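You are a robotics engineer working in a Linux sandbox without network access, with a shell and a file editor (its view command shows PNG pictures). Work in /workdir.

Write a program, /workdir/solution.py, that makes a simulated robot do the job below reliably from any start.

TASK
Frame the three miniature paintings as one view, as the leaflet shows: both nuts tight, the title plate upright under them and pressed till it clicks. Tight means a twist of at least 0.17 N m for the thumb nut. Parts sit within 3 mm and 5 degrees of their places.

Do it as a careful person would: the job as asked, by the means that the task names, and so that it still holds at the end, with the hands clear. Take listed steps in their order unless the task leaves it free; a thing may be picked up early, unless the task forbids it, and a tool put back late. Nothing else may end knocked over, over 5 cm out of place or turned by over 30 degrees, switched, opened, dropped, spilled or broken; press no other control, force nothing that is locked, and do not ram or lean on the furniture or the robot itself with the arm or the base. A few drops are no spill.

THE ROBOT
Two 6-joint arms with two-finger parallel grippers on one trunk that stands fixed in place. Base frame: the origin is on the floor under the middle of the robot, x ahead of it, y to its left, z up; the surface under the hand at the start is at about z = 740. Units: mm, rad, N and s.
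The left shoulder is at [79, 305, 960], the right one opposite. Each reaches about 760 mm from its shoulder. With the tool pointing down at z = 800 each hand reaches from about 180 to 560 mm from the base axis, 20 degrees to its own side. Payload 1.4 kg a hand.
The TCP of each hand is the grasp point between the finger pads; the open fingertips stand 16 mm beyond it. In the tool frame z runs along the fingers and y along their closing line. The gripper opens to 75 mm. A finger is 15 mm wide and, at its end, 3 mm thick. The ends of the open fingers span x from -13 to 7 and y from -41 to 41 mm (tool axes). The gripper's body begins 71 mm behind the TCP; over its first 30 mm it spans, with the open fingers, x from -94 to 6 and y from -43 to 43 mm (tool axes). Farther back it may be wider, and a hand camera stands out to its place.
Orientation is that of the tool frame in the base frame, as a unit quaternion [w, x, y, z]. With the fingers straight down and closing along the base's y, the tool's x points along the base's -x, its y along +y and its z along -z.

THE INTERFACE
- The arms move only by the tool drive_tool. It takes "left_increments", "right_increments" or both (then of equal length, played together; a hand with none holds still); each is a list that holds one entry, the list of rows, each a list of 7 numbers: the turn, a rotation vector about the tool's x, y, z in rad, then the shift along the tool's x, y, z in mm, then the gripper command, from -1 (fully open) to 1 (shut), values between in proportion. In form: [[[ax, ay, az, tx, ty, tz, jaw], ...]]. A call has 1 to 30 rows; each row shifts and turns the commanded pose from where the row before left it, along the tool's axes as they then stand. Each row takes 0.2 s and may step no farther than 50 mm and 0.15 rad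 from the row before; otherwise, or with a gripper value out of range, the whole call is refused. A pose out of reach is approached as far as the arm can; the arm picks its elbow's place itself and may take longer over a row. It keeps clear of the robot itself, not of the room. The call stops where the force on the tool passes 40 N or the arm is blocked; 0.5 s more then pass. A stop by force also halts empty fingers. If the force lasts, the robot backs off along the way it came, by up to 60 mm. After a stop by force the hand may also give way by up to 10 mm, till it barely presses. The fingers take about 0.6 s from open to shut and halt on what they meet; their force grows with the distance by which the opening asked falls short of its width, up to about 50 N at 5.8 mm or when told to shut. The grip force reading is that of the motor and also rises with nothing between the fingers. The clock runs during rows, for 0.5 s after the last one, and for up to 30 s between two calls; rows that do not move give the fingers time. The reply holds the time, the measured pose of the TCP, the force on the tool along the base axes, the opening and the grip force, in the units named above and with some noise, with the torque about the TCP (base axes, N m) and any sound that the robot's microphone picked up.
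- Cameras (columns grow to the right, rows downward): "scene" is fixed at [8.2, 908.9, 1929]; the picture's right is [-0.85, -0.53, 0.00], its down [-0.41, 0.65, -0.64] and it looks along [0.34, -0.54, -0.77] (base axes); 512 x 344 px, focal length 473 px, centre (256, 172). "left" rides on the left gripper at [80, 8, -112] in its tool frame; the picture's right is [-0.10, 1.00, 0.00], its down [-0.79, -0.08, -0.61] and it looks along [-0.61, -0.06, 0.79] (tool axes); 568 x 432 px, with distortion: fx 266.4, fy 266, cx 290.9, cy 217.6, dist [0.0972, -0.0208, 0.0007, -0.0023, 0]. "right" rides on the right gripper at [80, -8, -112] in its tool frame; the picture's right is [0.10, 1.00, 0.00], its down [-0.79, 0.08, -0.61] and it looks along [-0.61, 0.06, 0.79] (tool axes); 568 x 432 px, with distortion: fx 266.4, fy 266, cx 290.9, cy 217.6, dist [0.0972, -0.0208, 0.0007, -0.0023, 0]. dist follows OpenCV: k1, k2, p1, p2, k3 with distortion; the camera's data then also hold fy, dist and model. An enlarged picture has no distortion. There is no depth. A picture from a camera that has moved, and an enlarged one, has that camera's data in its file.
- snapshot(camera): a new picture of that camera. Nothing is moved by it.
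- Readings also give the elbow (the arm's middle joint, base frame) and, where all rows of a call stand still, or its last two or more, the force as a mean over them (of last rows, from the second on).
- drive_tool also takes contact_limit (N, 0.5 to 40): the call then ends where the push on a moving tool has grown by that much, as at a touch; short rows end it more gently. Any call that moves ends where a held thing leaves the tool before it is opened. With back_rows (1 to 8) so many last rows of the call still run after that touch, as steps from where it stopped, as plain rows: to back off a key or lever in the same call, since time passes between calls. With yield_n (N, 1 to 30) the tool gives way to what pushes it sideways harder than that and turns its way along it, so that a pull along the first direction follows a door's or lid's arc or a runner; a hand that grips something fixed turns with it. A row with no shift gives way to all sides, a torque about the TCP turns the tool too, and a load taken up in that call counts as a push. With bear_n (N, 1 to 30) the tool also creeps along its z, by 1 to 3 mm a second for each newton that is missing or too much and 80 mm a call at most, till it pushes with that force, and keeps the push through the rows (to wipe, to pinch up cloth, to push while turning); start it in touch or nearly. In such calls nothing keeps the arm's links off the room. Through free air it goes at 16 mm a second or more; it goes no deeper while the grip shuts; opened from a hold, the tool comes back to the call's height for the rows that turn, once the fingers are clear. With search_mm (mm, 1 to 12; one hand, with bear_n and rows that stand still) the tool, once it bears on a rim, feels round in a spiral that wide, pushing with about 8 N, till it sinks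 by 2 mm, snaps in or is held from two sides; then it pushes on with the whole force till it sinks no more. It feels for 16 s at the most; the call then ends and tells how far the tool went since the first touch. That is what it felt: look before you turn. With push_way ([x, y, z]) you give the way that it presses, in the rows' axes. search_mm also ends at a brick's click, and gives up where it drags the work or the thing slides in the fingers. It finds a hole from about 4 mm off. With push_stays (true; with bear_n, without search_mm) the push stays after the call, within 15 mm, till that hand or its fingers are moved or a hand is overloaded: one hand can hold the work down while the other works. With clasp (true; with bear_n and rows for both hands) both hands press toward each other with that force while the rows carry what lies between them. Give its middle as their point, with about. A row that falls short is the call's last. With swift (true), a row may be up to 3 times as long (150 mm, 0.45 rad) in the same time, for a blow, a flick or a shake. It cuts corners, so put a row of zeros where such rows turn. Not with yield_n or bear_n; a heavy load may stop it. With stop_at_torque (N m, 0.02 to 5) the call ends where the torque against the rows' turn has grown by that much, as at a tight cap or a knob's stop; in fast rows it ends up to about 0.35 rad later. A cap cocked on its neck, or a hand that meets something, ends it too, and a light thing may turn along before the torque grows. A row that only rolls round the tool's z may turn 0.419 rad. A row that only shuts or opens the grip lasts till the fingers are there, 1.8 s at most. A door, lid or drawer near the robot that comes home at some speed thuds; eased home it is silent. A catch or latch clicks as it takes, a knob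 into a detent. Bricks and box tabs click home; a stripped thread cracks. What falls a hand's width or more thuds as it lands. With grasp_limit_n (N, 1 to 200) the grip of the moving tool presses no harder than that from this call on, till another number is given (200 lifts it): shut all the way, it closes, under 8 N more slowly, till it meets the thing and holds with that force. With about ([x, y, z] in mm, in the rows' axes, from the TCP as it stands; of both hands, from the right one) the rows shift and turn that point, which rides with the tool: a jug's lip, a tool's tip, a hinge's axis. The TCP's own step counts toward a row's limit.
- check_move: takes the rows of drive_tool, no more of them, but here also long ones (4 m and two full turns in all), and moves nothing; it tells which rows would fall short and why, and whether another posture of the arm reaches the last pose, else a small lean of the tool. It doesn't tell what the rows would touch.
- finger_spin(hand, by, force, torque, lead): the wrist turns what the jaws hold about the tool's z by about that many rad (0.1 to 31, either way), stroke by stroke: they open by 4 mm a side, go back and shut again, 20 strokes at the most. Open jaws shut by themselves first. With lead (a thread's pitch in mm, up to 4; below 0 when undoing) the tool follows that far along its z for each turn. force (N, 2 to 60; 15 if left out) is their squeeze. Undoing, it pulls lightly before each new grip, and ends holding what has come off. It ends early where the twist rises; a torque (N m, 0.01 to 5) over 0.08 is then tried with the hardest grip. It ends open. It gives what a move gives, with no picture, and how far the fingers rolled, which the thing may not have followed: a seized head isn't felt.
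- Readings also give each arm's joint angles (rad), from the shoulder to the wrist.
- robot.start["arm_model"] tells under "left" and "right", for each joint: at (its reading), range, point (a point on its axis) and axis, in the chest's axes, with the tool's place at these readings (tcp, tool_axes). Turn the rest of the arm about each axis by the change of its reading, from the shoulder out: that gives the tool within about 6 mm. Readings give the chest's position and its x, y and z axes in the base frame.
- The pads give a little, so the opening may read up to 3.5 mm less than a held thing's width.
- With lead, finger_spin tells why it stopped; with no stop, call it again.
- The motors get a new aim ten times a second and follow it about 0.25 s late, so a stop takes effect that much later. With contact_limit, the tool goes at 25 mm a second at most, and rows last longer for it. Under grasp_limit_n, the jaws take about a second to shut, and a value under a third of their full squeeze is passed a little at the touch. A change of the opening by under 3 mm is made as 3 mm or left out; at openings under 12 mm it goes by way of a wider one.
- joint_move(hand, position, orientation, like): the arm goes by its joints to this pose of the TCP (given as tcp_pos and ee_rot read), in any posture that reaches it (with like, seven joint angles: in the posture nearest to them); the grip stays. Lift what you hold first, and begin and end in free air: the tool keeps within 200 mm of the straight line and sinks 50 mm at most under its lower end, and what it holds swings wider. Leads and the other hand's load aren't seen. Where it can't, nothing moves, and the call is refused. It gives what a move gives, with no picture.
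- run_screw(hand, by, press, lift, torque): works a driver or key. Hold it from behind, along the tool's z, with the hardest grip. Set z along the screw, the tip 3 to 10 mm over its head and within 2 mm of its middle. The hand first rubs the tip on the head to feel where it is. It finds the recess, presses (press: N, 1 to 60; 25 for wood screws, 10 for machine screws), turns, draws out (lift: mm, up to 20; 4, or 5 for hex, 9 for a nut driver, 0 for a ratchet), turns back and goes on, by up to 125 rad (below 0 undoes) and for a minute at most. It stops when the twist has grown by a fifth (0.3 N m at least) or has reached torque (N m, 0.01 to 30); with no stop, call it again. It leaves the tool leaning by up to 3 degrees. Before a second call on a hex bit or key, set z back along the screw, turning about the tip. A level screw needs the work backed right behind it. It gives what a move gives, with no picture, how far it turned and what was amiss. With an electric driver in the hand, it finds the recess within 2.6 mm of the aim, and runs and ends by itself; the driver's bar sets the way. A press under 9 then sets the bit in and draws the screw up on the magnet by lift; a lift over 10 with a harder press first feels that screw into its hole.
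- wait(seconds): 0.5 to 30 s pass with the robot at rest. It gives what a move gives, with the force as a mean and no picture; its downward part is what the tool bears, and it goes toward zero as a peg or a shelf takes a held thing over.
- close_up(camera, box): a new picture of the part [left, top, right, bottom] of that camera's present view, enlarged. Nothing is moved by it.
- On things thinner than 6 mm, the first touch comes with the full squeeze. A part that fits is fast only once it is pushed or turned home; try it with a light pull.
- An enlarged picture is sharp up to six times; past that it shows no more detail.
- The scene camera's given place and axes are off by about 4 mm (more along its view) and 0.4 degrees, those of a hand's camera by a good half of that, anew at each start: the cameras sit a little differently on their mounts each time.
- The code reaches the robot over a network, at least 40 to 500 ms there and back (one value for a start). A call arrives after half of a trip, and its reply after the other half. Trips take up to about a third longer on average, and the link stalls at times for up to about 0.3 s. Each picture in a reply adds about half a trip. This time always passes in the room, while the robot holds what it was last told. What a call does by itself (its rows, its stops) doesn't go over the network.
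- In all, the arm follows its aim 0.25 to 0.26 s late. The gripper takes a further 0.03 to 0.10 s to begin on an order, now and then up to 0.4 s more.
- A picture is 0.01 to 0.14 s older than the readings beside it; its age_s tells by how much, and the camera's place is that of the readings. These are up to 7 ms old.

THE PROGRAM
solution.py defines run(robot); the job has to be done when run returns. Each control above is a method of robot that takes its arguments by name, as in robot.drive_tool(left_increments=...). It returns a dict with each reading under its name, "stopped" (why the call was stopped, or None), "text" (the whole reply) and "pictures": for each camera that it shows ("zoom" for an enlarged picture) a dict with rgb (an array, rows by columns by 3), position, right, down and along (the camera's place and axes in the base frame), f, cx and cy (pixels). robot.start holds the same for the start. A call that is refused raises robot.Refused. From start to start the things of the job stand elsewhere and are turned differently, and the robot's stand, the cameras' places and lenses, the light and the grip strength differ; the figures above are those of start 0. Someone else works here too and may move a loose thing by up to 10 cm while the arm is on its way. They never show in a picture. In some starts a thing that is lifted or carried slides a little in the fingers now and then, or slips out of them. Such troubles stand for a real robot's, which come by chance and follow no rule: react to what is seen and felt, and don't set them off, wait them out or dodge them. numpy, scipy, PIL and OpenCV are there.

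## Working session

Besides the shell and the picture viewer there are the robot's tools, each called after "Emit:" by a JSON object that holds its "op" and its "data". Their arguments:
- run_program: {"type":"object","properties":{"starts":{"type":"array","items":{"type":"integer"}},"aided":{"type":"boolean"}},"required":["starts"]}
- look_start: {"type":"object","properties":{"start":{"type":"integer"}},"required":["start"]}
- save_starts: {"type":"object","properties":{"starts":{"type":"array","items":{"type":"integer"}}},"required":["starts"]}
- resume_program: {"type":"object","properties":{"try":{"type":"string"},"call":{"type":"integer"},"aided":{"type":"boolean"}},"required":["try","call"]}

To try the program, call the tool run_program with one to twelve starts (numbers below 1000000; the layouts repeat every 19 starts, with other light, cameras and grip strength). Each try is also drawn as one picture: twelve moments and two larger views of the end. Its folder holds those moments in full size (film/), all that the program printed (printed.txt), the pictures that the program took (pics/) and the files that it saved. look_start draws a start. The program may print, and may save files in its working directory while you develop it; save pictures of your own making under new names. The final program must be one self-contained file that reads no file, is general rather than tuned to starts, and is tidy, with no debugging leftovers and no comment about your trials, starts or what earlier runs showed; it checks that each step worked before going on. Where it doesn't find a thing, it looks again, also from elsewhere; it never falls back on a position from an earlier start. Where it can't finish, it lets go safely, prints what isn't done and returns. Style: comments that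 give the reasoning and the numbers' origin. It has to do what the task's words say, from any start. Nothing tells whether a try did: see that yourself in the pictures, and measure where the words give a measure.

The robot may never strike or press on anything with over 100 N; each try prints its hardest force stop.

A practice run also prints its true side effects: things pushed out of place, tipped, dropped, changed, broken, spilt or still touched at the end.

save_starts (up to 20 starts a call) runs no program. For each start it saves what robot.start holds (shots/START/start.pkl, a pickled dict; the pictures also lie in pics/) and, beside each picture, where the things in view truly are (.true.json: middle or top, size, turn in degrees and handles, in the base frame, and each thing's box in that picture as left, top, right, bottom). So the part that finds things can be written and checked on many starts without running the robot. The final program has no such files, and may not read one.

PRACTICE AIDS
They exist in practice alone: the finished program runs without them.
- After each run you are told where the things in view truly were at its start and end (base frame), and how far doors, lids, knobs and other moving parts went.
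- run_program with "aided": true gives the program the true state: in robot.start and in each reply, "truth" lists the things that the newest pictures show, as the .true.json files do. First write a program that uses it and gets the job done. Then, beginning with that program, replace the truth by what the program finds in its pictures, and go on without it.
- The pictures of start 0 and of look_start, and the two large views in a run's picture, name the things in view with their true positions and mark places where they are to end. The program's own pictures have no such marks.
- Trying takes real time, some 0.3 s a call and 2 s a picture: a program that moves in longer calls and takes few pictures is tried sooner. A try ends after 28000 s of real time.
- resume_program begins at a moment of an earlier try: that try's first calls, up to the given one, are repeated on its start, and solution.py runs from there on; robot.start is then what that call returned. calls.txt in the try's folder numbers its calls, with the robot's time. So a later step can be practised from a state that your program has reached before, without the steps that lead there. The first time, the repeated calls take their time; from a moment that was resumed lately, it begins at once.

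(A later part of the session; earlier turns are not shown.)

```bash
cd /workdir; cat src/d_shapes.py src/e_arm.py
```

```text
# ---------------------------------------------------------------------------------------------
# The things, as measured in close pictures. Each has its origin in the middle of its underside.

# The board's x runs from the left painting to the right one, its y from the title to the sky.
BOARD_TOP, SEAT = 14.0, 14.8  # the board's edge, and the level at which parts lie on it
STUD_X, STUD_TOP, DOWEL_Y, DOWEL_TOP = 140.0, 47.6, 54.0, 37.0
BLOCK_X, BLOCK_TOP = 76.0, 22.3


def board_shape():
    solids = [box(0, 0, (341.7, 169.9), 0, 5.7, 'wood', 0.5), box(0, 0, (302, 130), 5.7, BOARD_TOP, 'card')]
    solids += [box(k * BLOCK_X, 0, (49.2, 29.2), BOARD_TOP, BLOCK_TOP, 'wood', 1.5) for k in (-1, 0, 1)]
    for i in (-1, 1):
        solids.append(peg(i * STUD_X, 0, 5.4, BOARD_TOP, STUD_TOP, 'brass', (1, 2)))
        for j in (-1, 1):
            solids += [peg(i * STUD_X, j * DOWEL_Y, 7.6, BOARD_TOP, DOWEL_TOP, 'wood', (1.1, 2.5)),
                       box(i * 159.3, j * 58.2, (15.6, 46), 5.7, 12.3, 'wood', 0.5),
                       box(i * 136.3, j * 73.3, (30, 15.6), 5.7, 12.3, 'wood', 0.5),
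                       peg(i * 159, j * 73, 6, 12.3, 12.8, 'steel')]
    return Shape(solids, [block((-171, -85, 0), (171, 85, BOARD_TOP))] +
                 [block(s.points.min(0), s.points.max(0)) for s in solids if s.points[:, 2].max() > BOARD_TOP])


BOARD = board_shape()

RAIL_WIDTH, RAIL_HEIGHT, LAP = 22.0, 20.0, 10.0


def hole(x, width, z):
    return peg(x, 0, width, z - 0.5, z + 0.05, 'hole')


def long_rail(marked):
    solids = [box(0, 0, (302, RAIL_WIDTH), 0, LAP, 'rail'), box(0, 0, (258, RAIL_WIDTH), LAP, RAIL_HEIGHT, 'rail')]
    solids += [hole(i * STUD_X, 9, LAP) for i in (-1, 1)]
    if marked:
        solids += [box(0, 0, (24, 15), 19.5, RAIL_HEIGHT + 0.1, 'white')] + [hole(x, 5, RAIL_HEIGHT) for x in (-17, 17)]
    return Shape(solids)


PLAIN_RAIL, MARKED_RAIL = long_rail(False), long_rail(True)
SHORT_RAIL = Shape([box(0, 0, (130, RAIL_WIDTH), LAP, RAIL_HEIGHT, 'rail'), box(0, 0, (86, RAIL_WIDTH), 0, LAP, 'rail'),
                    hole(0, 6.8, RAIL_HEIGHT)] + [hole(j * DOWEL_Y, 9, RAIL_HEIGHT) for j in (-1, 1)])
# The green painting's sky has the table's hue, so only brightness marks its edges.
PAINTINGS = {paint: Shape([box(0, 0, (70, 50), 0, 16, paint)] + [box(0, 18, (70, 14), 15.9, 16.05, 'sky')] * (paint == 'green'))
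             for paint in ('yellow', 'blue', 'green')}
NUT = Shape([peg(0, 0, 23.3, 3.4, 13.95, 'brass', (0.7, 1.6), 24), peg(0, 0, 21.9, 13, 14, 'mirror', sides=24),
             peg(0, 0, 12, 0, 3.4, 'brass'), hole(0, 6.7, 14)])
THREAD, PITCH = 6.0, 1.0  # a nut drops onto its stud until it is this far from the rail
# The plate shares its rest's frame, so that its pins end 10 mm over its origin.
REST = Shape([box(0, 0, (70, 40), 0, 4.3, 'wood', 0.5), box(0, 0, (54, 10.8), 4.3, 16, 'wood', 0.5)])
PLATE = Shape([box(0, 0, (47.9, 14.8), 16, 20, 'brass')] + [peg(x, 0, 4, 10, 16, 'brass') for x in (-17, 17)])
PLATE_ON_REST = Shape(REST.solids + PLATE.solids[:1])
# The thick strokes of the plate's lettering, THE BAY: x and y of both ends.
TITLE = [(-15.2, -2.5, -15.2, 2.5), (-17, 2.5, -13.4, 2.5), (-11, -2.5, -11, 2.5), (-7.2, -2.5, -7.2, 2.5),
         (-4.5, -2.5, -4.5, 2.5), (2.8, -2.5, 2.8, 2.5), (5.6, 2, 6, -2), (10, 2.2, 12, -2.5),
         (13.3, 2.5, 15, -0.3), (15, -0.3, 15, -2.5)]
# The leaflet stands like a tent; its origin is in the middle of its front foot.
LEAFLET = Shape([Solid([(i * 211.5, y, z) for i in (-1, 1) for y, z in ((0, 0), (0, 2), (149, 262), (200, 0))], 'card')],
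                [(turn(0, -30 * DEG) @ shift(0, 85, 151), np.array([215, 88, 154]))])
# The shelf that carries the arms, in the base frame, with the room around it that the robot keeps free.
SHELF = Shape([box(-22, 0, (420, 900), 822, 925, 'steel')] + [box(59, y, (130, 130), 905, 1010, 'steel') for y in (-305, 305)])

# A finger's sections from its tip back, in the tool's frame: z, x from, x to, y from, y to
# (y from the pad's face outward).
FINGER = [(16, -4.7, 7.2, 0, 2.85), (-6, -29.9, 7, 1.75, 6.9), (-45, -66.1, 7, 4.6, 33.2), (-64, -92, 7, 4.6, 33.2)]


def finger_hulls(opening):
    """Three hulls for each finger, the two tips first."""
    return [np.array([(x, side * (opening / 2 + y), z) for z, back, front, inner, outer in FINGER[k:k + 2]
                      for x in (back, front) for y in (inner, outer)])
            for k in range(len(FINGER) - 1) for side in (-1, 1)]


PAD = shift(1, 0, 10)  # the middle of the pads' ends, which do the gripping
GRIPPER_BODY = np.array(list(itertools.product((-94, 7), (-66, 66), (-59, -112))), float)
# ---------------------------------------------------------------------------------------------
# An arm, with a model of how its readings differ from the truth. The world frame is the
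# board's: its origin on the table under the board's middle, x to the right, y away from the robot.

TABLE_HEIGHT = 740.0
OFFSETS, SAG, FOOT, MOUNT = slice(0, 6), slice(6, 12), slice(12, 18), slice(18, 24)
# Expected size of the errors. The joints' zero points are off, most at the wrist; joints sag
# (rad per N m); the foot's place is free, as the board defines the frame; the camera sits off.
ERROR_MEAN = np.r_[np.zeros(6), np.array([0, 0.03, 0.03, 0.3, 0.55, 0]) * DEG, np.zeros(12)]
ERROR_SPREAD = np.r_[np.array([0.3, 0.8, 0.8, 3, 3, 3]) * DEG, np.array([1e-3, 0.06, 0.06, 0.25, 0.3, 1e-3]) * DEG,
                     50, 50, 25, 0.3 * DEG, 0.9 * DEG, 5 * DEG, 2.4, 2.4, 2.4, [0.25 * DEG] * 3]
UNEXPLAINED = np.diag([0.5] * 3 + [0.12 * DEG] * 3) ** 2  # what such a model leaves over, at the tool


class Arm:
    def __init__(self, robot, name):
        self.robot, self.name = robot, name
        start = robot.start
        model = start['arm_model'][name]
        chest = np.array(start['chest position']).round()
        self.foot = shift(*(chest + np.r_[model['point'][0][:2], model['point'][1][2]]))
        self.outward = np.sign(self.foot[1, 3])
        self.heard_snap = False
        self.take(start)
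        self.aim = self.foot @ forward(self.q)  # the commanded pose, from which the rows count
        self.jaw = 75.0
        self.bias = np.zeros(6)  # what the joints are told beyond their aim, against friction and sag
        self.load = None  # the thing in the fingers and the grasp, as last seen
        self.taken = None  # the grasp as it was at first: with the thing squared by the pads, and without
        self.table_green = None  # the table's hue in this arm's camera
        self.mount = inv(self.aim) @ View(start['pictures'][name]).pose
        self.forget()
        self.lens = self.view(start['pictures'][name])  # the plain view, with the open fingers masked
        self.parked = False

    # ----- readings and the error model

    def forget(self):
        self.stand = turn(2, np.pi / 2) @ shift(-500, 0, -TABLE_HEIGHT) @ self.foot  # until the board is found
        self.errors = ERROR_MEAN.copy()
        self.prior_mean, self.prior_info = ERROR_MEAN.copy(), np.diag(ERROR_SPREAD ** -2)
        self.sightings = []

    def take(self, reply):
        a, s = reply[self.name + '_joint angles'], -self.outward
        self.q = np.array([s * a[0], a[1], a[3], a[4], s * (np.pi / 2 - a[5]), -s * a[6]])
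        self.opening = reply[self.name + '_opening']
        self.reply = reply
        self.heard_snap |= bool(re.search('heard.*(snap|click)', reply.get('text', '')))

    def tool_at(self, q, errors=None):
        e = self.errors if errors is None else errors
        return self.stand @ twist(e[FOOT]) @ forward(q + e[OFFSETS] + e[SAG] * weight_torques(q))

    def camera_in_tool(self, errors=None):
        return twist((self.errors if errors is None else errors)[MOUNT]) @ self.mount

    @property
    def pose(self):
        return self.tool_at(self.q)

    @property
    def base(self):
        return self.stand @ twist(self.errors[FOOT])

    def joints(self, T):
        """The readings at which the tool is truly at T, or as near as the joints allow."""
        true = inverse(inv(self.base) @ T)[0]
        q = true - self.errors[OFFSETS] - self.errors[SAG] * weight_torques(true)
        q[..., 2] = np.maximum(q[..., 2], FOREARM_BEND + 0.03)  # a straight elbow is singular
        return np.clip(q, JOINT_LOW, JOINT_HIGH)

    def room(self, T):
        """How far poses are from the arm's limits: mm of stretch, a degree of a joint counting as 2."""
        q, stretch = inverse(inv(self.base) @ T)
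        margin = np.minimum(*[np.minimum(v - JOINT_LOW, JOINT_HIGH - v) for v in (q, q - self.errors[OFFSETS])])
        return np.minimum(stretch, 2 * margin.min(-1) / DEG)

    def learn(self, view, fit, pivot):
        """Takes in a fit of the board, which truly lies at the origin, and refits the model."""
        info = np.linalg.inv(np.linalg.inv(fit.info + 1e-4 * np.eye(6)) + UNEXPLAINED)
        self.sightings.append((view.q, inv(fit.pose) @ view.pose, inv(view.pose) @ pivot, np.linalg.cholesky(info)))
        q, cameras, pivots, roots = (np.array(v) for v in zip(*self.sightings))

        def misfit(e):
            off = untwist(inv(cameras @ pivots) @ self.tool_at(q, e) @ self.camera_in_tool(e) @ pivots)
            return np.einsum('nij,ni->nj', roots, off)

        for turn_number in range(4):
            r = misfit(self.errors)
            J = np.stack([misfit(self.errors + d) - r for d in np.diag(ERROR_SPREAD * 1e-4)], -1) / (ERROR_SPREAD * 1e-4)
            # From the second round on, a sighting that disagrees with the rest counts for little.
            trust = 1 / (1 + (turn_number > 0) * (r * r).sum(1) / 30)
            self.errors = self.errors - np.linalg.solve(
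                np.einsum('n,nia,nib->ab', trust, J, J) + self.prior_info,
                np.einsum('n,nia,ni->a', trust, J, r) + self.prior_info @ (self.errors - self.prior_mean))
        self.misfit = length(misfit(self.errors))

    def fit_fingers(self, view):
        """Measures how the camera sits on the gripper from where the open fingers show."""
        fingers, tool = Shape([Solid(h, 'finger') for h in finger_hulls(view.opening)[:4]]), self.tool_at(view.q)
        fits = [refine([view], fingers, tool, ERROR_SPREAD[MOUNT], start=guess, reaches=(10, 6, 4, 3))
                for guess in search(view, fingers, tool, planar(9, 0.5), keep=2, blur=3)]
        fit = max(fits, key=lambda f: f.score, default=Fit(tool))
        show_fit(fit, 'fingers')  #dev
        if fit.score < 0.25:
            return False
        self.errors[MOUNT] = self.prior_mean[MOUNT] = untwist(inv(fit.pose) @ tool)
        known = np.linalg.inv(fit.info + self.prior_info[MOUNT, MOUNT]) + np.diag([0.4] * 3 + [0] * 3) ** 2
        self.prior_info[MOUNT, MOUNT] = np.linalg.inv(known)
        return True

    # ----- pictures

    def place(self, view):
        view.pose = self.tool_at(view.q) @ self.camera_in_tool()
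        return view

    def view(self, picture, masked=True):
        view = View(picture, self)
        self.q = view.q = inverse(inv(self.foot) @ view.pose @ inv(self.mount))[0]
        view.opening = self.opening
        if masked:
            to_camera = inv(self.camera_in_tool())
            view.hide([apply(to_camera, h) for h in finger_hulls(self.opening) + [GRIPPER_BODY]], 2 + view.f / 90)
        note_view(view)  #dev
        return self.place(view)

    def snapshot(self):
        return self.view(self.robot.snapshot(camera=self.name)['pictures'][self.name])

    def close_up(self, points, most=4.0, masked=True):
        """An enlarged picture of the part of the view that holds these points."""
        size = np.array([self.lens.width, self.lens.height], float)
        uv = np.clip(self.lens.pixels(apply(inv(self.pose @ self.camera_in_tool()), points)), 0, size)
        half = size / 2 * np.clip(((np.ptp(uv, axis=0) + 24) / size).max(), 1 / most, 0.8)
        middle = np.clip((uv.min(0) + uv.max(0)) / 2, half, size - half)
        reply = self.robot.close_up(camera=self.name, box=np.r_[middle - half, middle + half].tolist())
        return self.view(reply['pictures']['zoom'], masked)

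    # ----- motion

    def send(self, aims, jaws=None, **options):
        """Drives through commanded poses, one to a row. Returns why it stopped early, or None."""
        jaws = np.full(len(aims), self.jaw) if jaws is None else jaws
        self.parked = False
        aims = np.concatenate([[self.aim], aims])
        steps = untwist(inv(aims[:-1]) @ aims[1:])
        size = np.maximum(length(steps[:, :3]) / 49, length(steps[:, 3:]) / 0.147)  # in a row's limits
        counts = (size / (3 if options.get('swift') else 1) + 1).astype(int)
        aims = np.concatenate([a @ twist(np.arange(1, n + 1)[:, None] / n * step) for a, step, n in zip(aims, steps, counts)])
        jaws = np.repeat(jaws, counts)
        for i in range(0, len(aims), 30):
            part = aims[i:i + 30]
            steps = untwist(inv(np.concatenate([[self.aim], part[:-1]])) @ part)
            rows = np.c_[steps[:, 3:], steps[:, :3], 1 - np.clip(jaws[i:i + 30], 0, 75) / 37.5]
            self.take(self.robot.drive_tool(**{self.name + '_increments': [rows.tolist()]}, **options))
            self.aim, self.jaw = part[-1], jaws[i:i + 30][-1]
            note_call(self, rows, options)  #dev
            short = re.search(r'out of reach.*short by ([\d.]+) mm', self.reply['text'])
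            trouble = self.reply['stopped'] or (short and float(short[1]) > 4 and short[0])
            if trouble:  # the next rows then count from where the arm got to
                self.aim, self.bias = self.foot @ forward(self.q), np.zeros(6)
                return trouble
        return None

    def follow(self, path, speed=40.0, jaw=None, rest=0, **options):
        """Drives through a list of joint readings, `speed` mm a row at most, easing in and out."""
        path = np.vstack([inverse(inv(self.foot) @ self.aim)[0], path])
        path = np.vstack([np.linspace(a, b, int(abs(b - a).max() / 0.03) + 1, endpoint=False)
                          for a, b in zip(path, path[1:])] + [path[-1]])
        poses = forward(path)
        steps = untwist(inv(poses[:-1]) @ poses[1:])
        # 350 mm to the radian keeps a row's turn under the limit of 0.15 rad at any speed used.
        way = np.r_[0, np.cumsum(np.maximum(length(steps[:, :3]), 350 * length(steps[:, 3:])) + 1e-9)]
        count = int(way[-1] / speed + 0.999) + 2 * (way[-1] > speed)
        pace = np.minimum(np.minimum(np.arange(count) + 1, count - np.arange(count)), 3) if count else np.ones(1)
        marks = np.r_[np.cumsum(pace) / pace.sum() * way[-1], [way[-1]] * rest]
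        aims = self.foot @ forward(np.stack([np.interp(marks, way, v) for v in path.T], -1))
        return self.send(aims, None if jaw is None else np.full(len(aims), float(jaw)), **options)

    @property
    def target(self):
        """The true pose that the arm was last sent to."""
        return self.tool_at(inverse(inv(self.foot) @ self.aim)[0] - self.bias)

    def within_reach(self, T):
        """Poses that are too far out, drawn in toward the arm's foot."""
        for _ in range(2):
            short = np.maximum(3 - inverse(inv(self.base) @ T)[1], 0)
            way = unit((self.base[:3, 3] - T[..., :3, 3]) * [1, 1, 0]) * short[..., None]
            T = shift(way[..., 0], way[..., 1]) @ T
        return T

    def glide(self, *poses, speed=12.0, **options):
        """Moves in straight lines through true poses."""
        path = [a @ twist(np.linspace(0, 1, 9)[1:, None] * untwist(inv(a) @ b)) for a, b in zip((self.target,) + poses, poses)]
        return self.follow(self.joints(np.concatenate(path)) + self.bias, speed, **options)

    def steer(self, poses, **options):
        """Drives through true poses, one to a row."""
        return self.send(self.foot @ forward(self.joints(poses.reshape(-1, 4, 4)) + self.bias), **options)

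    def miss(self, T, points):
        """How far points of the tool are from where they are at T: the most sideways, and each in height."""
        off = apply(self.pose, points) - apply(T, points)
        return length(off[:, :2]).max(), off[:, 2]

    def height(self, T):
        """How much higher the pads are than at T."""
        return self.miss(T, [PAD[:3, 3]])[1][0]

    def miss_by(self, change):
        return length((forward(self.q + change) - forward(self.q))[:3, 3])

    def arrive(self, T, within, points=((0, 0, 10),), tries=4):
        """Comes down to T until these points of the tool are within so much, sideways and in height.
        Joints stick and then jump, so small nudges do not work. Coming down anew each time, they
        trail alike each time, and a further descent has none of them to turn round."""
        for attempt in range(tries):
            if self.glide(shift(z=10) @ T, T, speed=5):
                return False
            aside, up = self.miss(T, points)
            say('arrive', (apply(self.pose, points) - apply(T, points)).mean(0), '%.1f' % aside)  #dev
            if aside < within[0] and abs(up.mean()) < within[1]:
                return True
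            if attempt + 1 < tries:
                self.bias = self.bias + (0.7 if attempt else 1) * (self.joints(T) - self.q)
                self.bias /= max(abs(self.bias).max() / (6 * DEG), self.miss_by(self.bias) / 14, 1)  # in case it is blocked
        return False

    def push(self, T, force, point=(0, 0, 10), sway=0.0):
        """Pushes straight down with a point of a tool that is held up at T. Merely aiming lower
        would push outward, too, by half as much and more, and that jams.
        With a sway (mm) the hand circles and turns to and fro meanwhile, to feel for an opening.
        The soft arm drags a part along only while it presses lightly, so the push grows from nothing."""
        q = self.joints(T)
        lean = force_torques(q, point, self.base[:3, :3].T @ -UP * force) / STIFFNESS
        path = [q + lean / 2]
        if sway:
            angle, pads = np.arange(26) * 2 * np.pi / 7, shift(*apply(T, point))
            circle = shift(sway * np.cos(angle), sway * np.sin(angle)) @ pads @ turn(2, sway / 200 * np.sin(1.4 * angle)) @ inv(pads) @ T
            path = self.joints(circle) + np.linspace(0, 1, len(angle))[:, None] * lean
        return self.send(self.foot @ forward(np.vstack([path, q + lean, q + lean]) + self.bias))

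    def relax(self):
        """Stops pushing, so that the hand stays where it is when it lets go."""
        self.follow([self.q + self.bias / 2])

    def grip(self, opening, **options):
        """Opens or shuts the fingers; a row that does only this lasts until they are there."""
        self.send(self.aim[None], np.array([float(opening)]), **options)
```

```bash
cd /workdir; cat src/f_table.py src/g_things.py
```

```text
# ---------------------------------------------------------------------------------------------
# A map of the table's colours, from any number of views, in which things are looked for.

# Each colour's log-chroma less the table's in the same picture: middle (u, v) and spread (u, v).
COLOURS = dict(table=(0, 0, 0.04, 0.09), card=(0.16, 0, 0.035, 0.08), wood=(0.18, 0.21, 0.035, 0.08),
               rail=(0.27, 0.23, 0.045, 0.13), brass=(0.11, 0.5, 0.05, 0.14), yellow=(-0.03, 0.9, 0.08, 0.28),
               blue=(-0.03, -0.6, 0.08, 0.22), green=(-0.34, 0.1, 0.11, 0.11))
COLOUR = {name: i for i, name in enumerate(COLOURS)}
TABLE_CHROMA = np.array([-0.16, 0.03])  # before a camera's colour cast, which adds up to 0.1


def table_chroma(view):
    """The table's colour in a view: the commonest one near to what is expected."""
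    all_over, chroma = shear(view.image[::4, ::4][view.free[::4, ::4] > 0]), TABLE_CHROMA
    for spread in (0.06, 0.12), (0.04, 0.08), (0.03, 0.06):
        weight = np.exp(-0.5 * (((all_over - chroma) / spread) ** 2).sum(1))
        chroma = (weight @ all_over + 30 * chroma) / (weight.sum() + 30)
    return chroma.astype(np.float32)


def colour_shares(view, rgb):
    """How much each of these colours from a view belongs to each entry of COLOURS."""
    table = np.array(list(COLOURS.values()), np.float32)
    off = (((shear(rgb) - table_chroma(view))[..., None, :] - table[:, :2]) / table[:, 2:]) ** 2
    share = np.exp(-0.5 * off.sum(-1))
    share[rgb.min(-1) > 245] = np.eye(len(COLOURS))[COLOUR['card']]  # glare has no colour cast
    return share / (share.sum(-1, keepdims=True) + 0.01)


class TableMap:
    CELL = 2.5

    def __init__(self, views, middle=(0, 50), reach=(800, 470), height=12.0):
        self.origin = np.subtract(middle, reach)
        x, y = np.meshgrid(*(o + np.arange(0, 2 * r, self.CELL) for o, r in zip(self.origin, reach)))
        self.places = np.stack([x, y, 0 * x + height], -1)
        self.weight, shares = np.zeros(x.shape, np.float32), np.zeros(x.shape + (len(COLOURS),), np.float32)
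        for view in views:
            ray = self.places - view.pose[:3, 3]
            steep = -ray[..., 2] / length(ray)
            uv = view.project(self.places)
            seen = view.shows(uv) & (steep > 0.3) & (unit(ray) @ view.pose[:3, 2] > 0.5)
            # Steep and near views count most: in slanting ones a thing's height smears it.
            weight = (steep ** 3 * np.minimum(view.f / length(ray), 1.2))[seen] ** 2
            shares[seen] += weight[:, None] * colour_shares(view, view.sample(uv)[seen])
            self.weight[seen] += weight
        self.seen = (self.weight > 0).astype(np.float32)
        self.shares = shares / (self.weight[..., None] + 1e-12)

    def share(self, *names):
        return sum(self.shares[..., COLOUR[n]] for n in names)

    def covered(self, shape, T, margin=0.0):
        local = apply(inv(T), self.places)[..., :2]
        return ((local > shape.low[:2] - margin) & (local < shape.high[:2] + margin)).all(-1)

    def match(self, inside, ground, size, angles, keep=2, back=np.inf):
        """Scores and poses of rectangles that are `inside` within and have `ground` around them,
        up to `back` along their own y."""
        wide = (int(min(size) / self.CELL) + 24,) * 2
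        rows, columns = np.nonzero((cv2.blur(inside, (3, 3)) > 0.4) & (cv2.blur(ground, wide) > 0.15))
        if not len(rows):
            return []
        crop = np.s_[max(rows.min() - 20, 0):rows.max() + 20, max(columns.min() - 20, 0):columns.max() + 20]
        half = int((np.hypot(*size) / 2 + 24) / self.CELL)
        x, y = np.meshgrid(*[np.arange(-half, half + 1) * self.CELL] * 2)
        best, best_angle = np.zeros(inside[crop].shape, np.float32), np.zeros(inside[crop].shape)

        def mean(values, mask):
            # What has not been seen counts as a third of a miss.
            kernel = (mask / mask.sum()).astype(np.float32)
            total, seen = (cv2.filter2D(v[crop], -1, kernel, borderType=cv2.BORDER_CONSTANT) for v in (values, self.seen))
            return total / (seen + (1 - seen) / 3)

        for angle in angles:
            c, s = np.cos(angle), np.sin(angle)
            out = np.maximum(abs(c * x + s * y) - size[0] / 2, abs(c * y - s * x) - size[1] / 2)
            around = (out > 8) & (out < 20) & (c * y - s * x < back)
            score = mean(inside, out < 0) * np.minimum(mean(ground, around) / 0.9, 1.05)
            best_angle[score > best] = angle
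            best = np.maximum(best, score)
        found, places = [], self.places[crop]
        for _ in range(keep):
            k = np.unravel_index(best.argmax(), best.shape)
            found.append((best[k], shift(*places[k][:2]) @ turn(2, best_angle[k])))
            local = abs(apply(inv(found[-1][1]), places)[..., :2])
            best[(local < np.array(size) * [0.8, 0.9]).all(-1)] = 0
        return found
# ---------------------------------------------------------------------------------------------
# The parts, and how they are told apart and located in pictures.

HERE, HALF_TURN = np.eye(4), turn(2, np.pi)
ON_TABLE = [8, 8, 1.0, 0.006, 0.006, 0.15]  # how far off a thing seen in the map may be, along its six axes


# How a part is handled:
#   width, open   its width between the pads, and the opening to come down with
#   floor, bite   how high over its origin the fingertips end, and how far down its sides they must reach
#   spins         the number of ways round in which it can be taken
#   spots         places along its x, the best first, counted away from the camera; final_spots: for putting it in
#   cant          how far (degrees) the hand may tip across it to take it
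#   roll          how far it may be tipped that way while it is put in, by the play of its guides
#   entry         how far over its seat it meets what guides it; guides: the x of the points that do
#   play          how far it may lie from its place once it is on its guides
Grip = namedtuple('Grip', 'width open floor bite spins spots final_spots cant roll entry guides play', defaults=(2.2,))
PAINTING_GRIP = Grip(50, 62, 4, 5, 2, (0, -12, 12, -22, 22), (0, -12, 12), 12, 12, BLOCK_TOP - SEAT, (-25, 25), 3.0)
# A long rail is put on with one of its holes in the camera's view, which ends 85 mm from the pads.
LONG_GRIP = Grip(22, 34, 4, 7, 2, (0, -30, 30, -60, 60, -90, 90, -115, 115), (-70, -85, -105), 24, 12,
                 DOWEL_TOP - SEAT, (-STUD_X, STUD_X))
SHORT_GRIP = Grip(22, 34, 4, 7, 2, (0, -18, 18, -34, 34, -52, 52), (0, -18, 18, -34), 24, 0, STUD_TOP - SEAT, (-30, 30))
NUT_GRIP = Grip(24, 40, 3.5, 4, 24, (0,), (0,), 0, 0, STUD_TOP - SEAT - RAIL_HEIGHT - THREAD, (0,))
# The plate is held so high that the fingertips are still over the rail when its pins are in.
PLATE_GRIP = Grip(15, 27, 16.2, 1, 2, (0, -12, 12), (0, -8, 8), 0, 8, 6, (-17, 17))
SMALL = NUT_GRIP, PLATE_GRIP


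class Thing:
    """colours and size: how it shows in the map. goal: its place in the frame, if it has one.
    alike: the turns about z that change nothing about it."""

    def __init__(self, name, shape, colours, size, grip=None, goal=None, alike=(0.0,)):
        self.name, self.shape, self.colours, self.size, self.grip, self.goal = name, shape, colours, size, grip, goal
        self.alike = turn(2, np.array(alike))
        self.pose, self.placed = None, False
        self.last_seen = np.zeros(3)  # where to look for it first once it is lost
        self.just_found = False  # nothing has happened since it was last searched for
        self.turned = None  # how far a nut has been screwed on
        self.misses = 0  # how many times in a row the fingers have shut without it
        self.failures = []  # the arms and tool poses with which it could not be taken or put in

    def grudge(self, arm, tools):
        """A cost on tool poses like those that have failed."""
        return sum(4 * np.exp(-(length(untwist(inv(T) @ tools) / ([50] * 3 + [0.4] * 3))) ** 2)
                   for failed, T in self.failures if failed is arm)


def all_things():
    """In the order in which they are looked for: small brass ones last, as others show brass, too."""
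    both_ways, seat, top = (0, np.pi), shift(z=SEAT), shift(z=SEAT + RAIL_HEIGHT)
    sides = ('left', -STUD_X), ('right', STUD_X)
    things = [Thing(name, shape, ('rail', 'brass'), (302, 26), LONG_GRIP, seat @ shift(0, y), both_ways)
              for name, shape, y in (('plain rail', PLAIN_RAIL, DOWEL_Y), ('marked rail', MARKED_RAIL, -DOWEL_Y))]
    things += [Thing(colours[0] + ' painting', PAINTINGS[colours[0]], colours, (70, 50), PAINTING_GRIP, seat @ shift(x))
               for colours, x in ((('yellow', 'brass'), -BLOCK_X), (('blue',), 0), (('green',), BLOCK_X))]
    things += [Thing('plate', PLATE_ON_REST, ('wood', 'brass'), (70, 42), PLATE_GRIP, top @ shift(0, -DOWEL_Y, -16))]
    things += [Thing(side + ' rail', SHORT_RAIL, ('rail',), (130, 24), SHORT_GRIP, seat @ shift(x) @ turn(2, np.pi / 2), both_ways)
               for side, x in sides]
    things += [Thing(side + ' nut', NUT, ('brass',), (22, 22), NUT_GRIP, top @ shift(x))
               for side, x in sides]
    return {thing.name: thing for thing in things}


def best_views(views, shape, T, count):
    """The views that show the most of a shape's outline."""
    near = [v for v in views if v.shows(v.project(apply(T, shape.corners))).any()]
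    return sorted(near, key=lambda v: -len(Outline(v, shape, T, (), 6).uv))[:count]


def colours_at(views, points):
    """Log-colours (rows, columns, 3) of upward faces at these points, and how well each was seen."""
    total, weight = np.zeros(points.shape), np.zeros(points.shape[:2]) + 1e-9
    for view in views:
        ray, uv = view.pose[:3, 3] - points, view.project(points)
        rgb = view.sample(uv)
        w = view.shows(uv) * (view.f * ray[..., 2] / length(ray) ** 2) ** 2 * np.where(rgb.max(-1) > 252, 0.1, 1)
        total, weight = total + w[..., None] * log_colour(rgb), weight + w
    return total / weight[..., None], weight


def patch_colour(views, T, xs, ys, z):
    colours, weight = colours_at(views, apply(T, np.stack(np.broadcast_arrays(xs, np.c_[ys], z), -1)))
    return (colours * weight[..., None]).sum((0, 1)) / weight.sum() if weight.max() > 1e-6 else np.full(3, np.nan)


def label_contrast(views, T):
    """How much bluer than its brown a long rail is in the middle, where the marked one is white; NaN if unseen."""
    middle, beside = (patch_colour(views, T, xs, [-3, 0, 3], RAIL_HEIGHT) for xs in ([-6, -3, 0, 3, 6], [-45, -35, 35, 45]))
    return (middle - beside) @ [-1, 0, 1]


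def sky_up(views, thing, T):
    """Above 0 if a painting's strip along its +y edge is the paler one, as each one's sky is."""
    top, bottom = (patch_colour(views, T, np.arange(-30, 31, 3), k * np.arange(15, 23), 16) for k in (1, -1))
    return np.nan_to_num((bottom - top) @ CHROMA @ unit(TINT[PAINT[thing.colours[0]]]))


def title_up(views, T):
    """Above 0 if the plate's lettering, which is less yellow than its brass, matches better upright."""
    cell = 0.2
    x, y = np.meshgrid(np.arange(-100, 101) * cell, np.arange(-25, 26) * cell)
    yellow = (colours_at(views, apply(T, np.stack([x, y, 0 * x + 20], -1)))[0] @ CHROMA[:, 1]).astype(np.float32)
    letters = np.zeros(x.shape, np.float32)
    for stroke in np.reshape(TITLE, (-1, 2, 2)):
        cv2.line(letters, *((stroke - (x[0, 0], y[0, 0])) / cell).round().astype(int).tolist(), -1, 5)
    yellow, letters = (cv2.GaussianBlur(v, (0, 0), 1) - cv2.GaussianBlur(v, (0, 0), 10) for v in (yellow, letters))
    upright, inverted = (cv2.matchTemplate(v, letters[5:-5, 5:-5], cv2.TM_CCOEFF_NORMED).max() for v in (yellow, yellow[::-1, ::-1]))
    say('title %.2f %.2f' % (upright, inverted))  #dev
    return upright - inverted


def uprightness(views, thing, T):
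    """Below 0 if a thing that has a top and a bottom looks turned by half a turn from T."""
    return sky_up(views, thing, T) if thing.grip is PAINTING_GRIP else title_up(views, T) if thing.grip is PLATE_GRIP else 0


def find_leaflet(views):
    table = TableMap(views, (0, 200), (500, 220), 3)
    white = table.share('card') * ~table.covered(BOARD, np.eye(4), 8)
    # Its white lower margin lies close above the table; behind that, the map shows its front smeared out.
    for score, T in table.match(white, table.share('table'), (420, 24), np.arange(-44, 45, 2) * DEG, 1, back=0):
        if score > 0.5:
            return refine(views, LEAFLET, T @ shift(0, -10), [6, 6, 0.3, 0.003, 0.003, 0.02], reaches=(12, 6), gap=12).pose
    return None


def locate(thing, views, table, others):
    """The fit of a thing on the table where the map shows one like it, apart from the other bodies."""
    taken = np.any([table.covered(shape, T, 5) for shape, T in others], axis=0)
    inside, ground = table.share(*thing.colours) * ~taken, np.maximum(table.share('table'), taken * table.seen)
    step = min(14.0 / thing.size[0], 0.13)
    fits = []
    for score, T in table.match(inside, ground, thing.size, np.arange(0, 0.1 if thing.shape is NUT else np.pi, step)):
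        seen = best_views(views, thing.shape, T, 3) if score > 0.3 else []
        for T in [T, T @ HALF_TURN][:1 + (thing.shape is PAINTINGS['green'])] if seen else []:
            for start in search(seen[0], thing.shape, T, planar(12, 1.5, np.linspace(-1.5, 1.5, 7) * step), keep=2):
                fits.append(refine(seen, thing.shape, T, ON_TABLE, start=start, reaches=(8, 5, 3)))
                fits[-1].map_score = score  #dev
    apart = [f for f in fits if taken[table.covered(thing.shape, f.pose)].mean() < 0.3]
    return max(apart, key=lambda f: f.score, default=Fit(None))


def fit_near(view, shape, T, others, slack, spread=ON_TABLE, pivot=None):
    """The fit of a shape that is up to `slack` mm from T across the pivot's z."""
    shown = Outline(view, shape, T, others, 10).points
    if len(shown) < 5:
        return Fit(T)
    scale = view.f / length(apply(inv(view.pose) @ T, shown)).mean()  # pixels to the mm
    step = max(slack / 7, 2 / scale)
    angles = np.arange(-3, 4) * min(step / length(shown - shown.mean(0)).max(), spread[5] / 2) if shape is not NUT else (0.0,)
    middle = (T if pivot is None else pivot).copy()
    middle[:3, 3] = apply(T, shown.mean(0))
    starts = search(view, shape, T, planar(slack, step, angles), others, middle, 2, max(step * scale * 0.7, 2)) + [T]
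    reaches = np.geomspace(max(2 * scale, 1.5 * step * scale, 6), 3, 4).round()
    return max((refine([view], shape, T, spread, others, pivot, start, reaches) for start in starts), key=lambda f: f.support)
```

```bash
cd /workdir; cat src/h_plan.py
```

```text
# ---------------------------------------------------------------------------------------------
# Planning: where to grip, with which arm, and where to set a thing down in between.

def hand_points(opening):
    """Points on the hand, in the tool's frame, and the distance that each is to keep."""
    table, points = np.array(FINGER[::-1], float), []
    for z in 16, 9, 2, -6, -18, -31, -45, -64:
        back, front, inner, outer = (np.interp(z, table[:, 0], table[:, k]) for k in range(1, 5))
        points += [(x, side * (opening / 2 + y), z, 1 + (16 - z) / 16) for x in np.linspace(back, front, 3 + (z < 0))
                   for y in (inner, outer)[z > -10:] for side in (-1, 1)]
    points += [(x, y, z, 8) for x in (-94, -60, -26, 7) for y in (-43, 0, 43) for z in (-70, -101)]
    points += [(x, y, z, 12) for x, z in ((64, -124), (97, -99), (111, -117), (78, -143)) for y in (-29, 0, 29)]  # the camera
    points += [(40, 0, -125, 26), (-44, 0, -135, 46), (-44, 0, -190, 46)]  # its bracket and the wrist
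    return np.array(points)[:, :3], np.array(points)[:, 3]


def skin(shape):
    """Points on a shape's lower and upper edges, no more than 12 mm apart."""
    low, high = shape.low, shape.high
    x, y, z = grid(np.linspace(low[0], high[0], int((high[0] - low[0]) / 12) + 2),
                   np.linspace(low[1], high[1], int((high[1] - low[1]) / 12) + 2), (low[2], high[2]))
    return np.stack([x, y, z], -1)


def clearance(points, keep, bodies, table=True):
    """For each set of points (sets, n, 3): the least of their distances from anything, less `keep`.
    It is exact up to 40 mm."""
    keep = np.broadcast_to(keep, points.shape[:-1])
    gaps = np.minimum(points[..., 2] - keep if table else np.full(keep.shape, 40.0), 40)
    for shape, T in bodies:
        corners = apply(T, shape.corners)
        reach = (keep + 40)[..., None]
        near = ((points > corners.min(0) - reach) & (points < corners.max(0) + reach)).all(-1)
        for middle, half in shape.blocks if near.any() else ():
            out = abs(apply(inv(T @ middle), points[near])) - half
            gaps[near] = np.minimum(gaps[near], length(np.maximum(out, 0)) + np.minimum(out.max(-1), 0) - keep[near])
    return gaps.min(-1)


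def hand_clearance(tools, opening, bodies):
    points, keep = hand_points(opening)
    return clearance(apply(tools, points), keep, bodies)


def strain(arm, tools):
    """A cost that grows as tool poses, and those 25 mm above them, come near the arm's limits."""
    room = np.minimum(arm.room(tools), arm.room(shift(z=25) @ tools))
    return np.where(room > 4, 3 * np.exp(-np.maximum(room - 4, 0) / 10), np.inf)


def ease(arm, tools, opening, bodies):
    """The cost of coming down on each of these tool poses, infinite where that cannot be done.
    The arm is soft, so a fingertip may come down on something in the last 3 mm."""
    cost = strain(arm, tools)
    can = np.isfinite(cost)
    if can.any():
        gap = np.min([hand_clearance(shift(z=z) @ tools[can], opening, bodies) for z in (3, 20)], axis=0)
        cost[can] += np.where(gap > 0, 0.5 * np.exp(-np.maximum(gap, 0) / 2), np.inf)
    return cost


def grasps(thing, final):
    """Tool poses in a thing's frame, closing along its y, and what each costs. Lean is about the
    closing line, camera down if above 0; cant is about the thing's x, and gives a shallower bite.
    A final grasp is one fit for the assembly."""
    grip = thing.grip
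    spots = grip.final_spots if final else grip.spots
    spin, x, lean, cant = grid(np.arange(grip.spins) * 2 * np.pi / grip.spins, spots, np.arange(-40, 56, 5) * DEG,
                               np.unique(np.linspace(-1, 1, 7) * grip.cant) * DEG)
    G = turn(2, spin) @ shift(x) @ turn(0, cant) @ turn(1, -lean) @ DOWN @ inv(PAD)
    tips = [(x, side * (grip.open / 2 + FINGER[0][4]), 16) for x in FINGER[0][1:3] for side in (-1, 1)]
    # At the greatest cant the lower fingertip is pressed on the table, along which it then closes.
    G[:, 2, 3] += grip.floor - (grip.floor + 1.8) * abs(cant) / max(grip.cant * DEG, 1e-9) - apply(G, tips)[..., 2].min(-1)
    bite = thing.shape.high[2] - apply(G, [(1, side * grip.width / 2, 16) for side in (-1, 1)])[..., 2].max(-1)
    cost = (lean / 0.7) ** 2 + abs(cant) * grip.width / 2 + ((x - spots[0]) / 70) ** 2
    good = bite > grip.bite
    return G[good], cost[good] * (1.0 if final else 0.6)


def squared(thing, G):
    """Grasps once the squeeze has rolled the thing flat against the pads, about the top edge that
    the higher finger meets."""
    cant = np.arctan(G[..., 2, 1] / G[..., 1, 1]) * (thing.grip.cant > 0)
    edge = shift(0, np.sign(cant) * thing.grip.width / 2, thing.shape.high[2])
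    G = edge @ turn(0, -cant) @ inv(edge) @ G
    G[..., 1, 3] *= cant == 0
    return G


def strokes(arm, nut, bodies):
    """For each lean of the hand, the longest clockwise stroke that an arm can give a nut on its stud:
    the cost, the grasp, the nut's pose at the stroke's start, and the angle."""
    G, cost = grasps(nut, True)
    plain = G[:, 1, 1] > 0.9999
    step = 6 * DEG
    poses = nut.goal @ shift(z=THREAD / 2) @ turn(2, -step * np.arange(120))
    found = []
    for grasp, lean_cost in zip(G[plain], cost[plain]):
        tools = poses @ grasp
        free = np.isfinite(ease(arm, tools, nut.grip.open, bodies)) & (arm.room(tools) > 10)
        run, longest, end = 0, 0, 0
        for k in range(len(free)):
            run = (run + 1) * free[k]
            longest, end = max((longest, end), (run, k))
        if longest > 8:
            span = (longest - 1) * step
            found.append((4 / span + lean_cost, grasp, poses[end - longest + 1], span))
    return sorted(found, key=lambda v: v[0])


def endings(arm, thing, held, bodies):
    """For each way of holding a thing: the cost of putting it in, and the pose in which it is put.
    A hand that closes along the line of its reach gets out farther by tipping the thing."""
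    grip = thing.grip
    share = np.linspace(-1, 1, 9) if grip.roll else np.zeros(1)
    roll, foot = share * grip.roll * DEG, shift(z=2 + 10 * (grip is PLATE_GRIP))
    rolled = shift(z=abs(np.sin(roll)) * grip.width / 2) @ foot @ turn(0, roll) @ inv(foot)
    goals = (thing.goal @ thing.alike[:, None] @ rolled).reshape(-1, 4, 4)
    cost = np.tile(abs(share) + 5 * share ** 2, len(thing.alike))[:, None] + np.array([ease(arm, goal @ held, grip.open, bodies) for goal in goals])
    return cost.min(0), goals[cost.argmin(0)]


def final_grasps(arm, thing, bodies):
    """The ways for an arm to put a thing in: arrays of costs, grasps and the thing's poses."""
    if thing.shape is NUT:  # it has to be given its first turn before it is let go
        spins = turn(2, np.arange(thing.grip.spins) * 2 * np.pi / thing.grip.spins)
        found = [(np.full(len(spins), cost), spins @ grasp, start @ shift(z=THREAD / 2) @ inv(spins))
                 for cost, grasp, start, _ in strokes(arm, thing, bodies)]
        return [np.concatenate(v) for v in zip(*found)] or [np.zeros(0), np.zeros((0, 4, 4)), np.zeros((0, 4, 4))]
    G, cost = grasps(thing, True)
    putting, goals = endings(arm, thing, squared(thing, G), bodies)
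    return cost + putting, G, goals


# An arm takes a thing by a grasp, at the cost `taking`, and sets it down at a pose.
Move = namedtuple('Move', 'cost taking arm grasp to final', defaults=(np.inf, np.inf, None, None, None, False))


def plan(arms, thing, bodies, holder=None):
    """The next move for a thing: straight into the frame, or to a spot on the table from which
    an arm can take it there more easily. It has no arm if the thing cannot be gripped.
    A thing that an arm holds already is given such a spot."""
    best, first, last = Move(), [], []

    def taking(arm, G):
        return ease(arm, thing.pose @ G, thing.grip.open, bodies + [(thing.shape, thing.pose)]) + thing.grudge(arm, thing.pose @ G)

    for arm in arms:
        putting, G, goals = final_grasps(arm, thing, bodies)
        can = np.isfinite(putting)
        if can.any():
            putting, G, goals = putting[can] + thing.grudge(arm, goals[can] @ G[can]), G[can], goals[can]
            last += [(putting[k], arm, G[k]) for k in np.argsort(putting)[:16 * thing.grip.spins:thing.grip.spins]]
            total = putting + taking(arm, G)
            k = total.argmin()
            if not holder and total[k] < best.cost:
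                best = Move(total[k], total[k] - putting[k], arm, G[k], goals[k], True)
        if not holder:
            G, cost = grasps(thing, False)
            cost += taking(arm, G)
            first += [(cost[k], arm, G[k]) for k in np.argsort(cost)[:120:4] if np.isfinite(cost[k])]
    if holder:
        return stage(thing, [(0, holder, holder.load[1])], last or [(0, holder, holder.load[1])], bodies, best)
    return best if thing.grip is PLATE_GRIP else stage(thing, first, last, bodies, best)  # the plate would topple off its pins


def stage(thing, first, last, bodies, best):
    """The move to the spot that suits one of the first grasps and one of the last, if that beats `best`.
    Both are lists of costs, arms and grasps."""
    first, last = sorted(first, key=lambda v: v[0])[:40], sorted(last, key=lambda v: v[0])[:24]
    detour = 2.5
    if not (first and last) or best.cost < first[0][0] + last[0][0] + detour + 0.5:
        return best
    x, y, angle = grid(np.arange(-480, 481, 30), np.arange(-290, 60, 25), np.arange(0, 2 * np.pi, np.pi / 9))
    spots = shift(x, y) @ turn(2, angle)
    gap = clearance(apply(spots, skin(thing.shape)), 0, bodies, table=False)
    spots, cost = spots[gap > 14], detour + np.exp((14 - gap[gap > 14]) / 10)
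    cost += length(spots[:, :3, 3] - thing.pose[:3, 3]) / 2000
    legs = [(c, arm, squared(thing, G)) for c, arm, G in first], last
    costs = [np.array([c + strain(arm, spots @ G) for c, arm, G in options]) for options in legs]
    cost += costs[0].min(0) + costs[1].min(0)
    order = np.argsort(cost)
    order = order[cost[order] < best.cost][:3000]
    for some in np.split(order, range(300, len(order), 300)) if len(order) else ():
        for options, table in zip(legs, costs):
            tools = spots[some] @ np.array([G for _, _, G in options])[table[:, some].argmin(0)]
            cost[some[hand_clearance(shift(z=3) @ tools, thing.grip.open + 6, bodies) < 0.3]] = np.inf
        k = some[cost[some].argmin()]
        if np.isfinite(cost[k]):
            return Move(cost[k], *first[costs[0][:, k].argmin()], spots[k])
    return best


def hooks(thing, side, bearing):
    """Tool poses, in a thing's frame, with the shut fingertips just over its edge at this side
    (an angle) and the hand leaning toward `bearing`; and what each costs."""
    top = thing.shape.high[2]
    across = abs(np.sin(side)) > 0.5 or thing.shape is NUT
    half, spots = (thing.shape.high[1], thing.grip.spots) if across else (thing.shape.high[0], (0,))
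    x, over, aside, lean, roll = grid(spots, (11, 8, 5), np.array([0, -20, 20]) * DEG, np.arange(20, 71, 5) * DEG,
                                      np.array([0, -40, 40, -60, 60, -75, 75, -90, 90, -105, 105]) * DEG)
    R = turn(2, bearing - side + aside) @ turn(1, -lean) @ turn(2, roll) @ DOWN
    edges = np.array([[(row[k], sign * row[4], row[0]) for k in (1, 2) for sign in (-1, 1)] for row in FINGER[:2]])
    points = apply(R, np.linspace(*edges, 15).reshape(-1, 3))
    points -= np.take_along_axis(points, points[..., 2:].argmin(1)[:, None], 1)  # from the lowest corner on
    resting = np.where(points[..., 0] + over[:, None] < 0, top - points[..., 2], 3).max(1)
    R = shift(*-apply(R, edges[0].mean(0)).T) @ R
    corners = apply(R, edges[0])
    corner = np.take_along_axis(corners, corners[..., 2:].argmin(1)[:, None], 1)[:, 0]
    tools = turn(2, side) @ shift(half + over - corner[:, 0], x - corner[:, 1] / 2, resting - corner[:, 2]) @ R
    depth = top - resting
    cost = 6 / np.maximum(depth, 0.1) + (x / 60) ** 2 + (11 - over) / 6 + abs(aside)
    return tools[depth > 1], cost[depth > 1]


def plan_drag(arms, thing, bodies):
    """For a thing too far off to grip: how to hook it and where to draw it. The fingers' backs
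    are no grippier than the table, so pressing on its top would not do."""
    best = Move()
    G, grasp_cost = grasps(thing, False)
    G, grasp_cost = G[grasp_cost < 1.5], grasp_cost[grasp_cost < 1.5]
    at_first = clearance(apply(thing.pose[None], skin(thing.shape)), 0, bodies, False)[0]
    for arm in arms:
        foot = apply(inv(thing.pose), arm.base[:3, 3])
        bearing = np.arctan2(-foot[1], -foot[0])
        sides = bearing + np.array([0, -0.6, 0.6]) if thing.shape is NUT else np.arange(4) * np.pi / 2
        for side in sides[np.cos(sides - bearing) > 0.3]:
            tools, cost = hooks(thing, side, bearing)
            cost += ease(arm, thing.pose @ tools, 0, bodies + [(thing.shape, shift(z=-8) @ thing.pose)])
            if not np.isfinite(cost).any():
                continue
            off, far = grid(np.arange(-30, 31, 15) * DEG, np.arange(30, 170, 12))
            way = heading(thing.pose) + side + off
            ends = shift(-far * np.cos(way), -far * np.sin(way)) @ thing.pose
            gap = np.minimum.accumulate(clearance(apply(ends, skin(thing.shape)), 0, bodies, False).reshape(5, -1), 1).ravel()
            then = np.array([min((grasp_cost + strain(a, end @ G)).min() for a in arms) for end in ends])
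            then = np.minimum(then, length(ends[:, :2, 3] - arm.base[:2, 3]) / 40) + far / 100 + 2 * abs(off) + 2 * np.exp(-gap / 8)
            then[gap < min(at_first - 1, 5)] = np.inf
            for total, i, k in sorted((cost[i] + then[k], i, k) for i in np.argsort(cost)[:12] for k in np.argsort(then)[:12]):
                if total >= best.cost:
                    break
                sweep = shift(*(np.linspace(0.1, 1, 10)[:, None] * (ends[k] - thing.pose)[:3, 3]).T) @ thing.pose @ tools[i]
                if np.isfinite(strain(arm, sweep)).all() and hand_clearance(sweep, 0, bodies).min() > 0:
                    best = Move(total, total, arm, tools[i], ends[k])
    return best


def route(arm, goal, bodies):
    """Joint readings that lead to a tool pose clear of everything, with a load kept level; or None."""
    q = np.array([arm.q, arm.joints(goal)])
    frames = arm.tool_at(np.linspace(*q, int(abs(q[1] - q[0]).max() / 0.06) + 3))
    points, keep = hand_points(max(arm.opening, arm.jaw))
    grasp = np.eye(4)
    if arm.load:
        thing, grasp = arm.load
        extra = apply(inv(grasp), skin(thing.shape))
        points, keep = np.vstack([points, extra]), np.r_[keep, np.full(len(extra), 2.0)]
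        frames = frames @ inv(grasp)
        frames[1:-1, :3, :3] = turn(2, heading(frames[1:-1]))[:, :3, :3]
    frames[:, 2, 3] = np.linspace(frames[0, 2, 3], frames[-1, 2, 3], len(frames))
    tools = frames[[0] * 6 + list(range(len(frames))) + [-1] * 6] @ grasp
    share = np.r_[np.arange(6) / 6, np.ones(len(frames)), np.arange(6)[::-1] / 6][:, None]
    inward = unit((arm.base[:3, 3] - tools[:, :3, 3]) * [1, 1, 0])
    # Detours rise, or draw in toward the arm's foot, before they travel; low ones come first, as a load may slip out.
    best, best_path = -6, None
    for lift, pull in sorted(itertools.product((0, 20, 45, 80, 130), (0, 40, 90, 150, 220)), key=lambda v: 2.5 * v[0] + v[1]):
        path = arm.joints(arm.within_reach(shift(*(share * (lift * UP + pull * inward)).T) @ tools))
        path[[0, -1]] = q
        places = apply(arm.tool_at(path), points)
        gap = clearance(places, keep, bodies)
        way = np.r_[0, np.cumsum(length(np.diff(places, axis=0)).max(1))]
        spare = (gap - np.minimum(np.minimum(gap[0] + way / 8, gap[-1] + (way[-1] - way) / 8) - 2, 12)).min()
        if spare > best and abs(np.diff(path, axis=0)).max() < 0.6:
            best, best_path = spare, path
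            if spare >= 0:
                break
    say('route', lift, pull, '%.1f' % best)  #dev
    return best_path


def vantage(arm, points, bodies, rolls=(0, -45, 45, -90, 90), unlike=()):
    """The tool pose from which the arm's camera sees these points best, and at a good angle to
    some other views; or None."""
    middle = points.mean(0)
    out = middle - arm.base[:3, 3]
    lean, roll, row, far = grid(np.arange(-20, 51, 10) * DEG, np.array(rolls) * DEG, (-0.45, -0.25, 0), (150, 190, 240, 300, 380))
    R = turn(2, np.arctan2(out[1], out[0])) @ turn(1, -lean) @ turn(2, roll) @ DOWN
    seen = apply(R @ arm.camera_in_tool() @ shift(0, row * far, far), (0, 0, 0))
    tools = shift(*(middle - seen).T) @ R
    cameras = tools @ arm.camera_in_tool()
    ray = cameras[:, None, :3, 3] - points
    shown = arm.lens.shows(arm.lens.pixels(apply(inv(cameras), points)))
    worth = (shown * np.sqrt(np.maximum(ray[..., 2], 0)) / length(ray)).mean(1) * shown.mean(1) ** 2
    for view in unlike:
        worth *= np.minimum(length(np.cross(unit(ray.mean(1)), unit(view.pose[:3, 3] - middle))), 0.8) ** 2
    worth *= (arm.room(tools) > 10) & (hand_clearance(tools, 75, bodies) > 20)
    return tools[worth.argmax()] if worth.max() > 0 else None
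```

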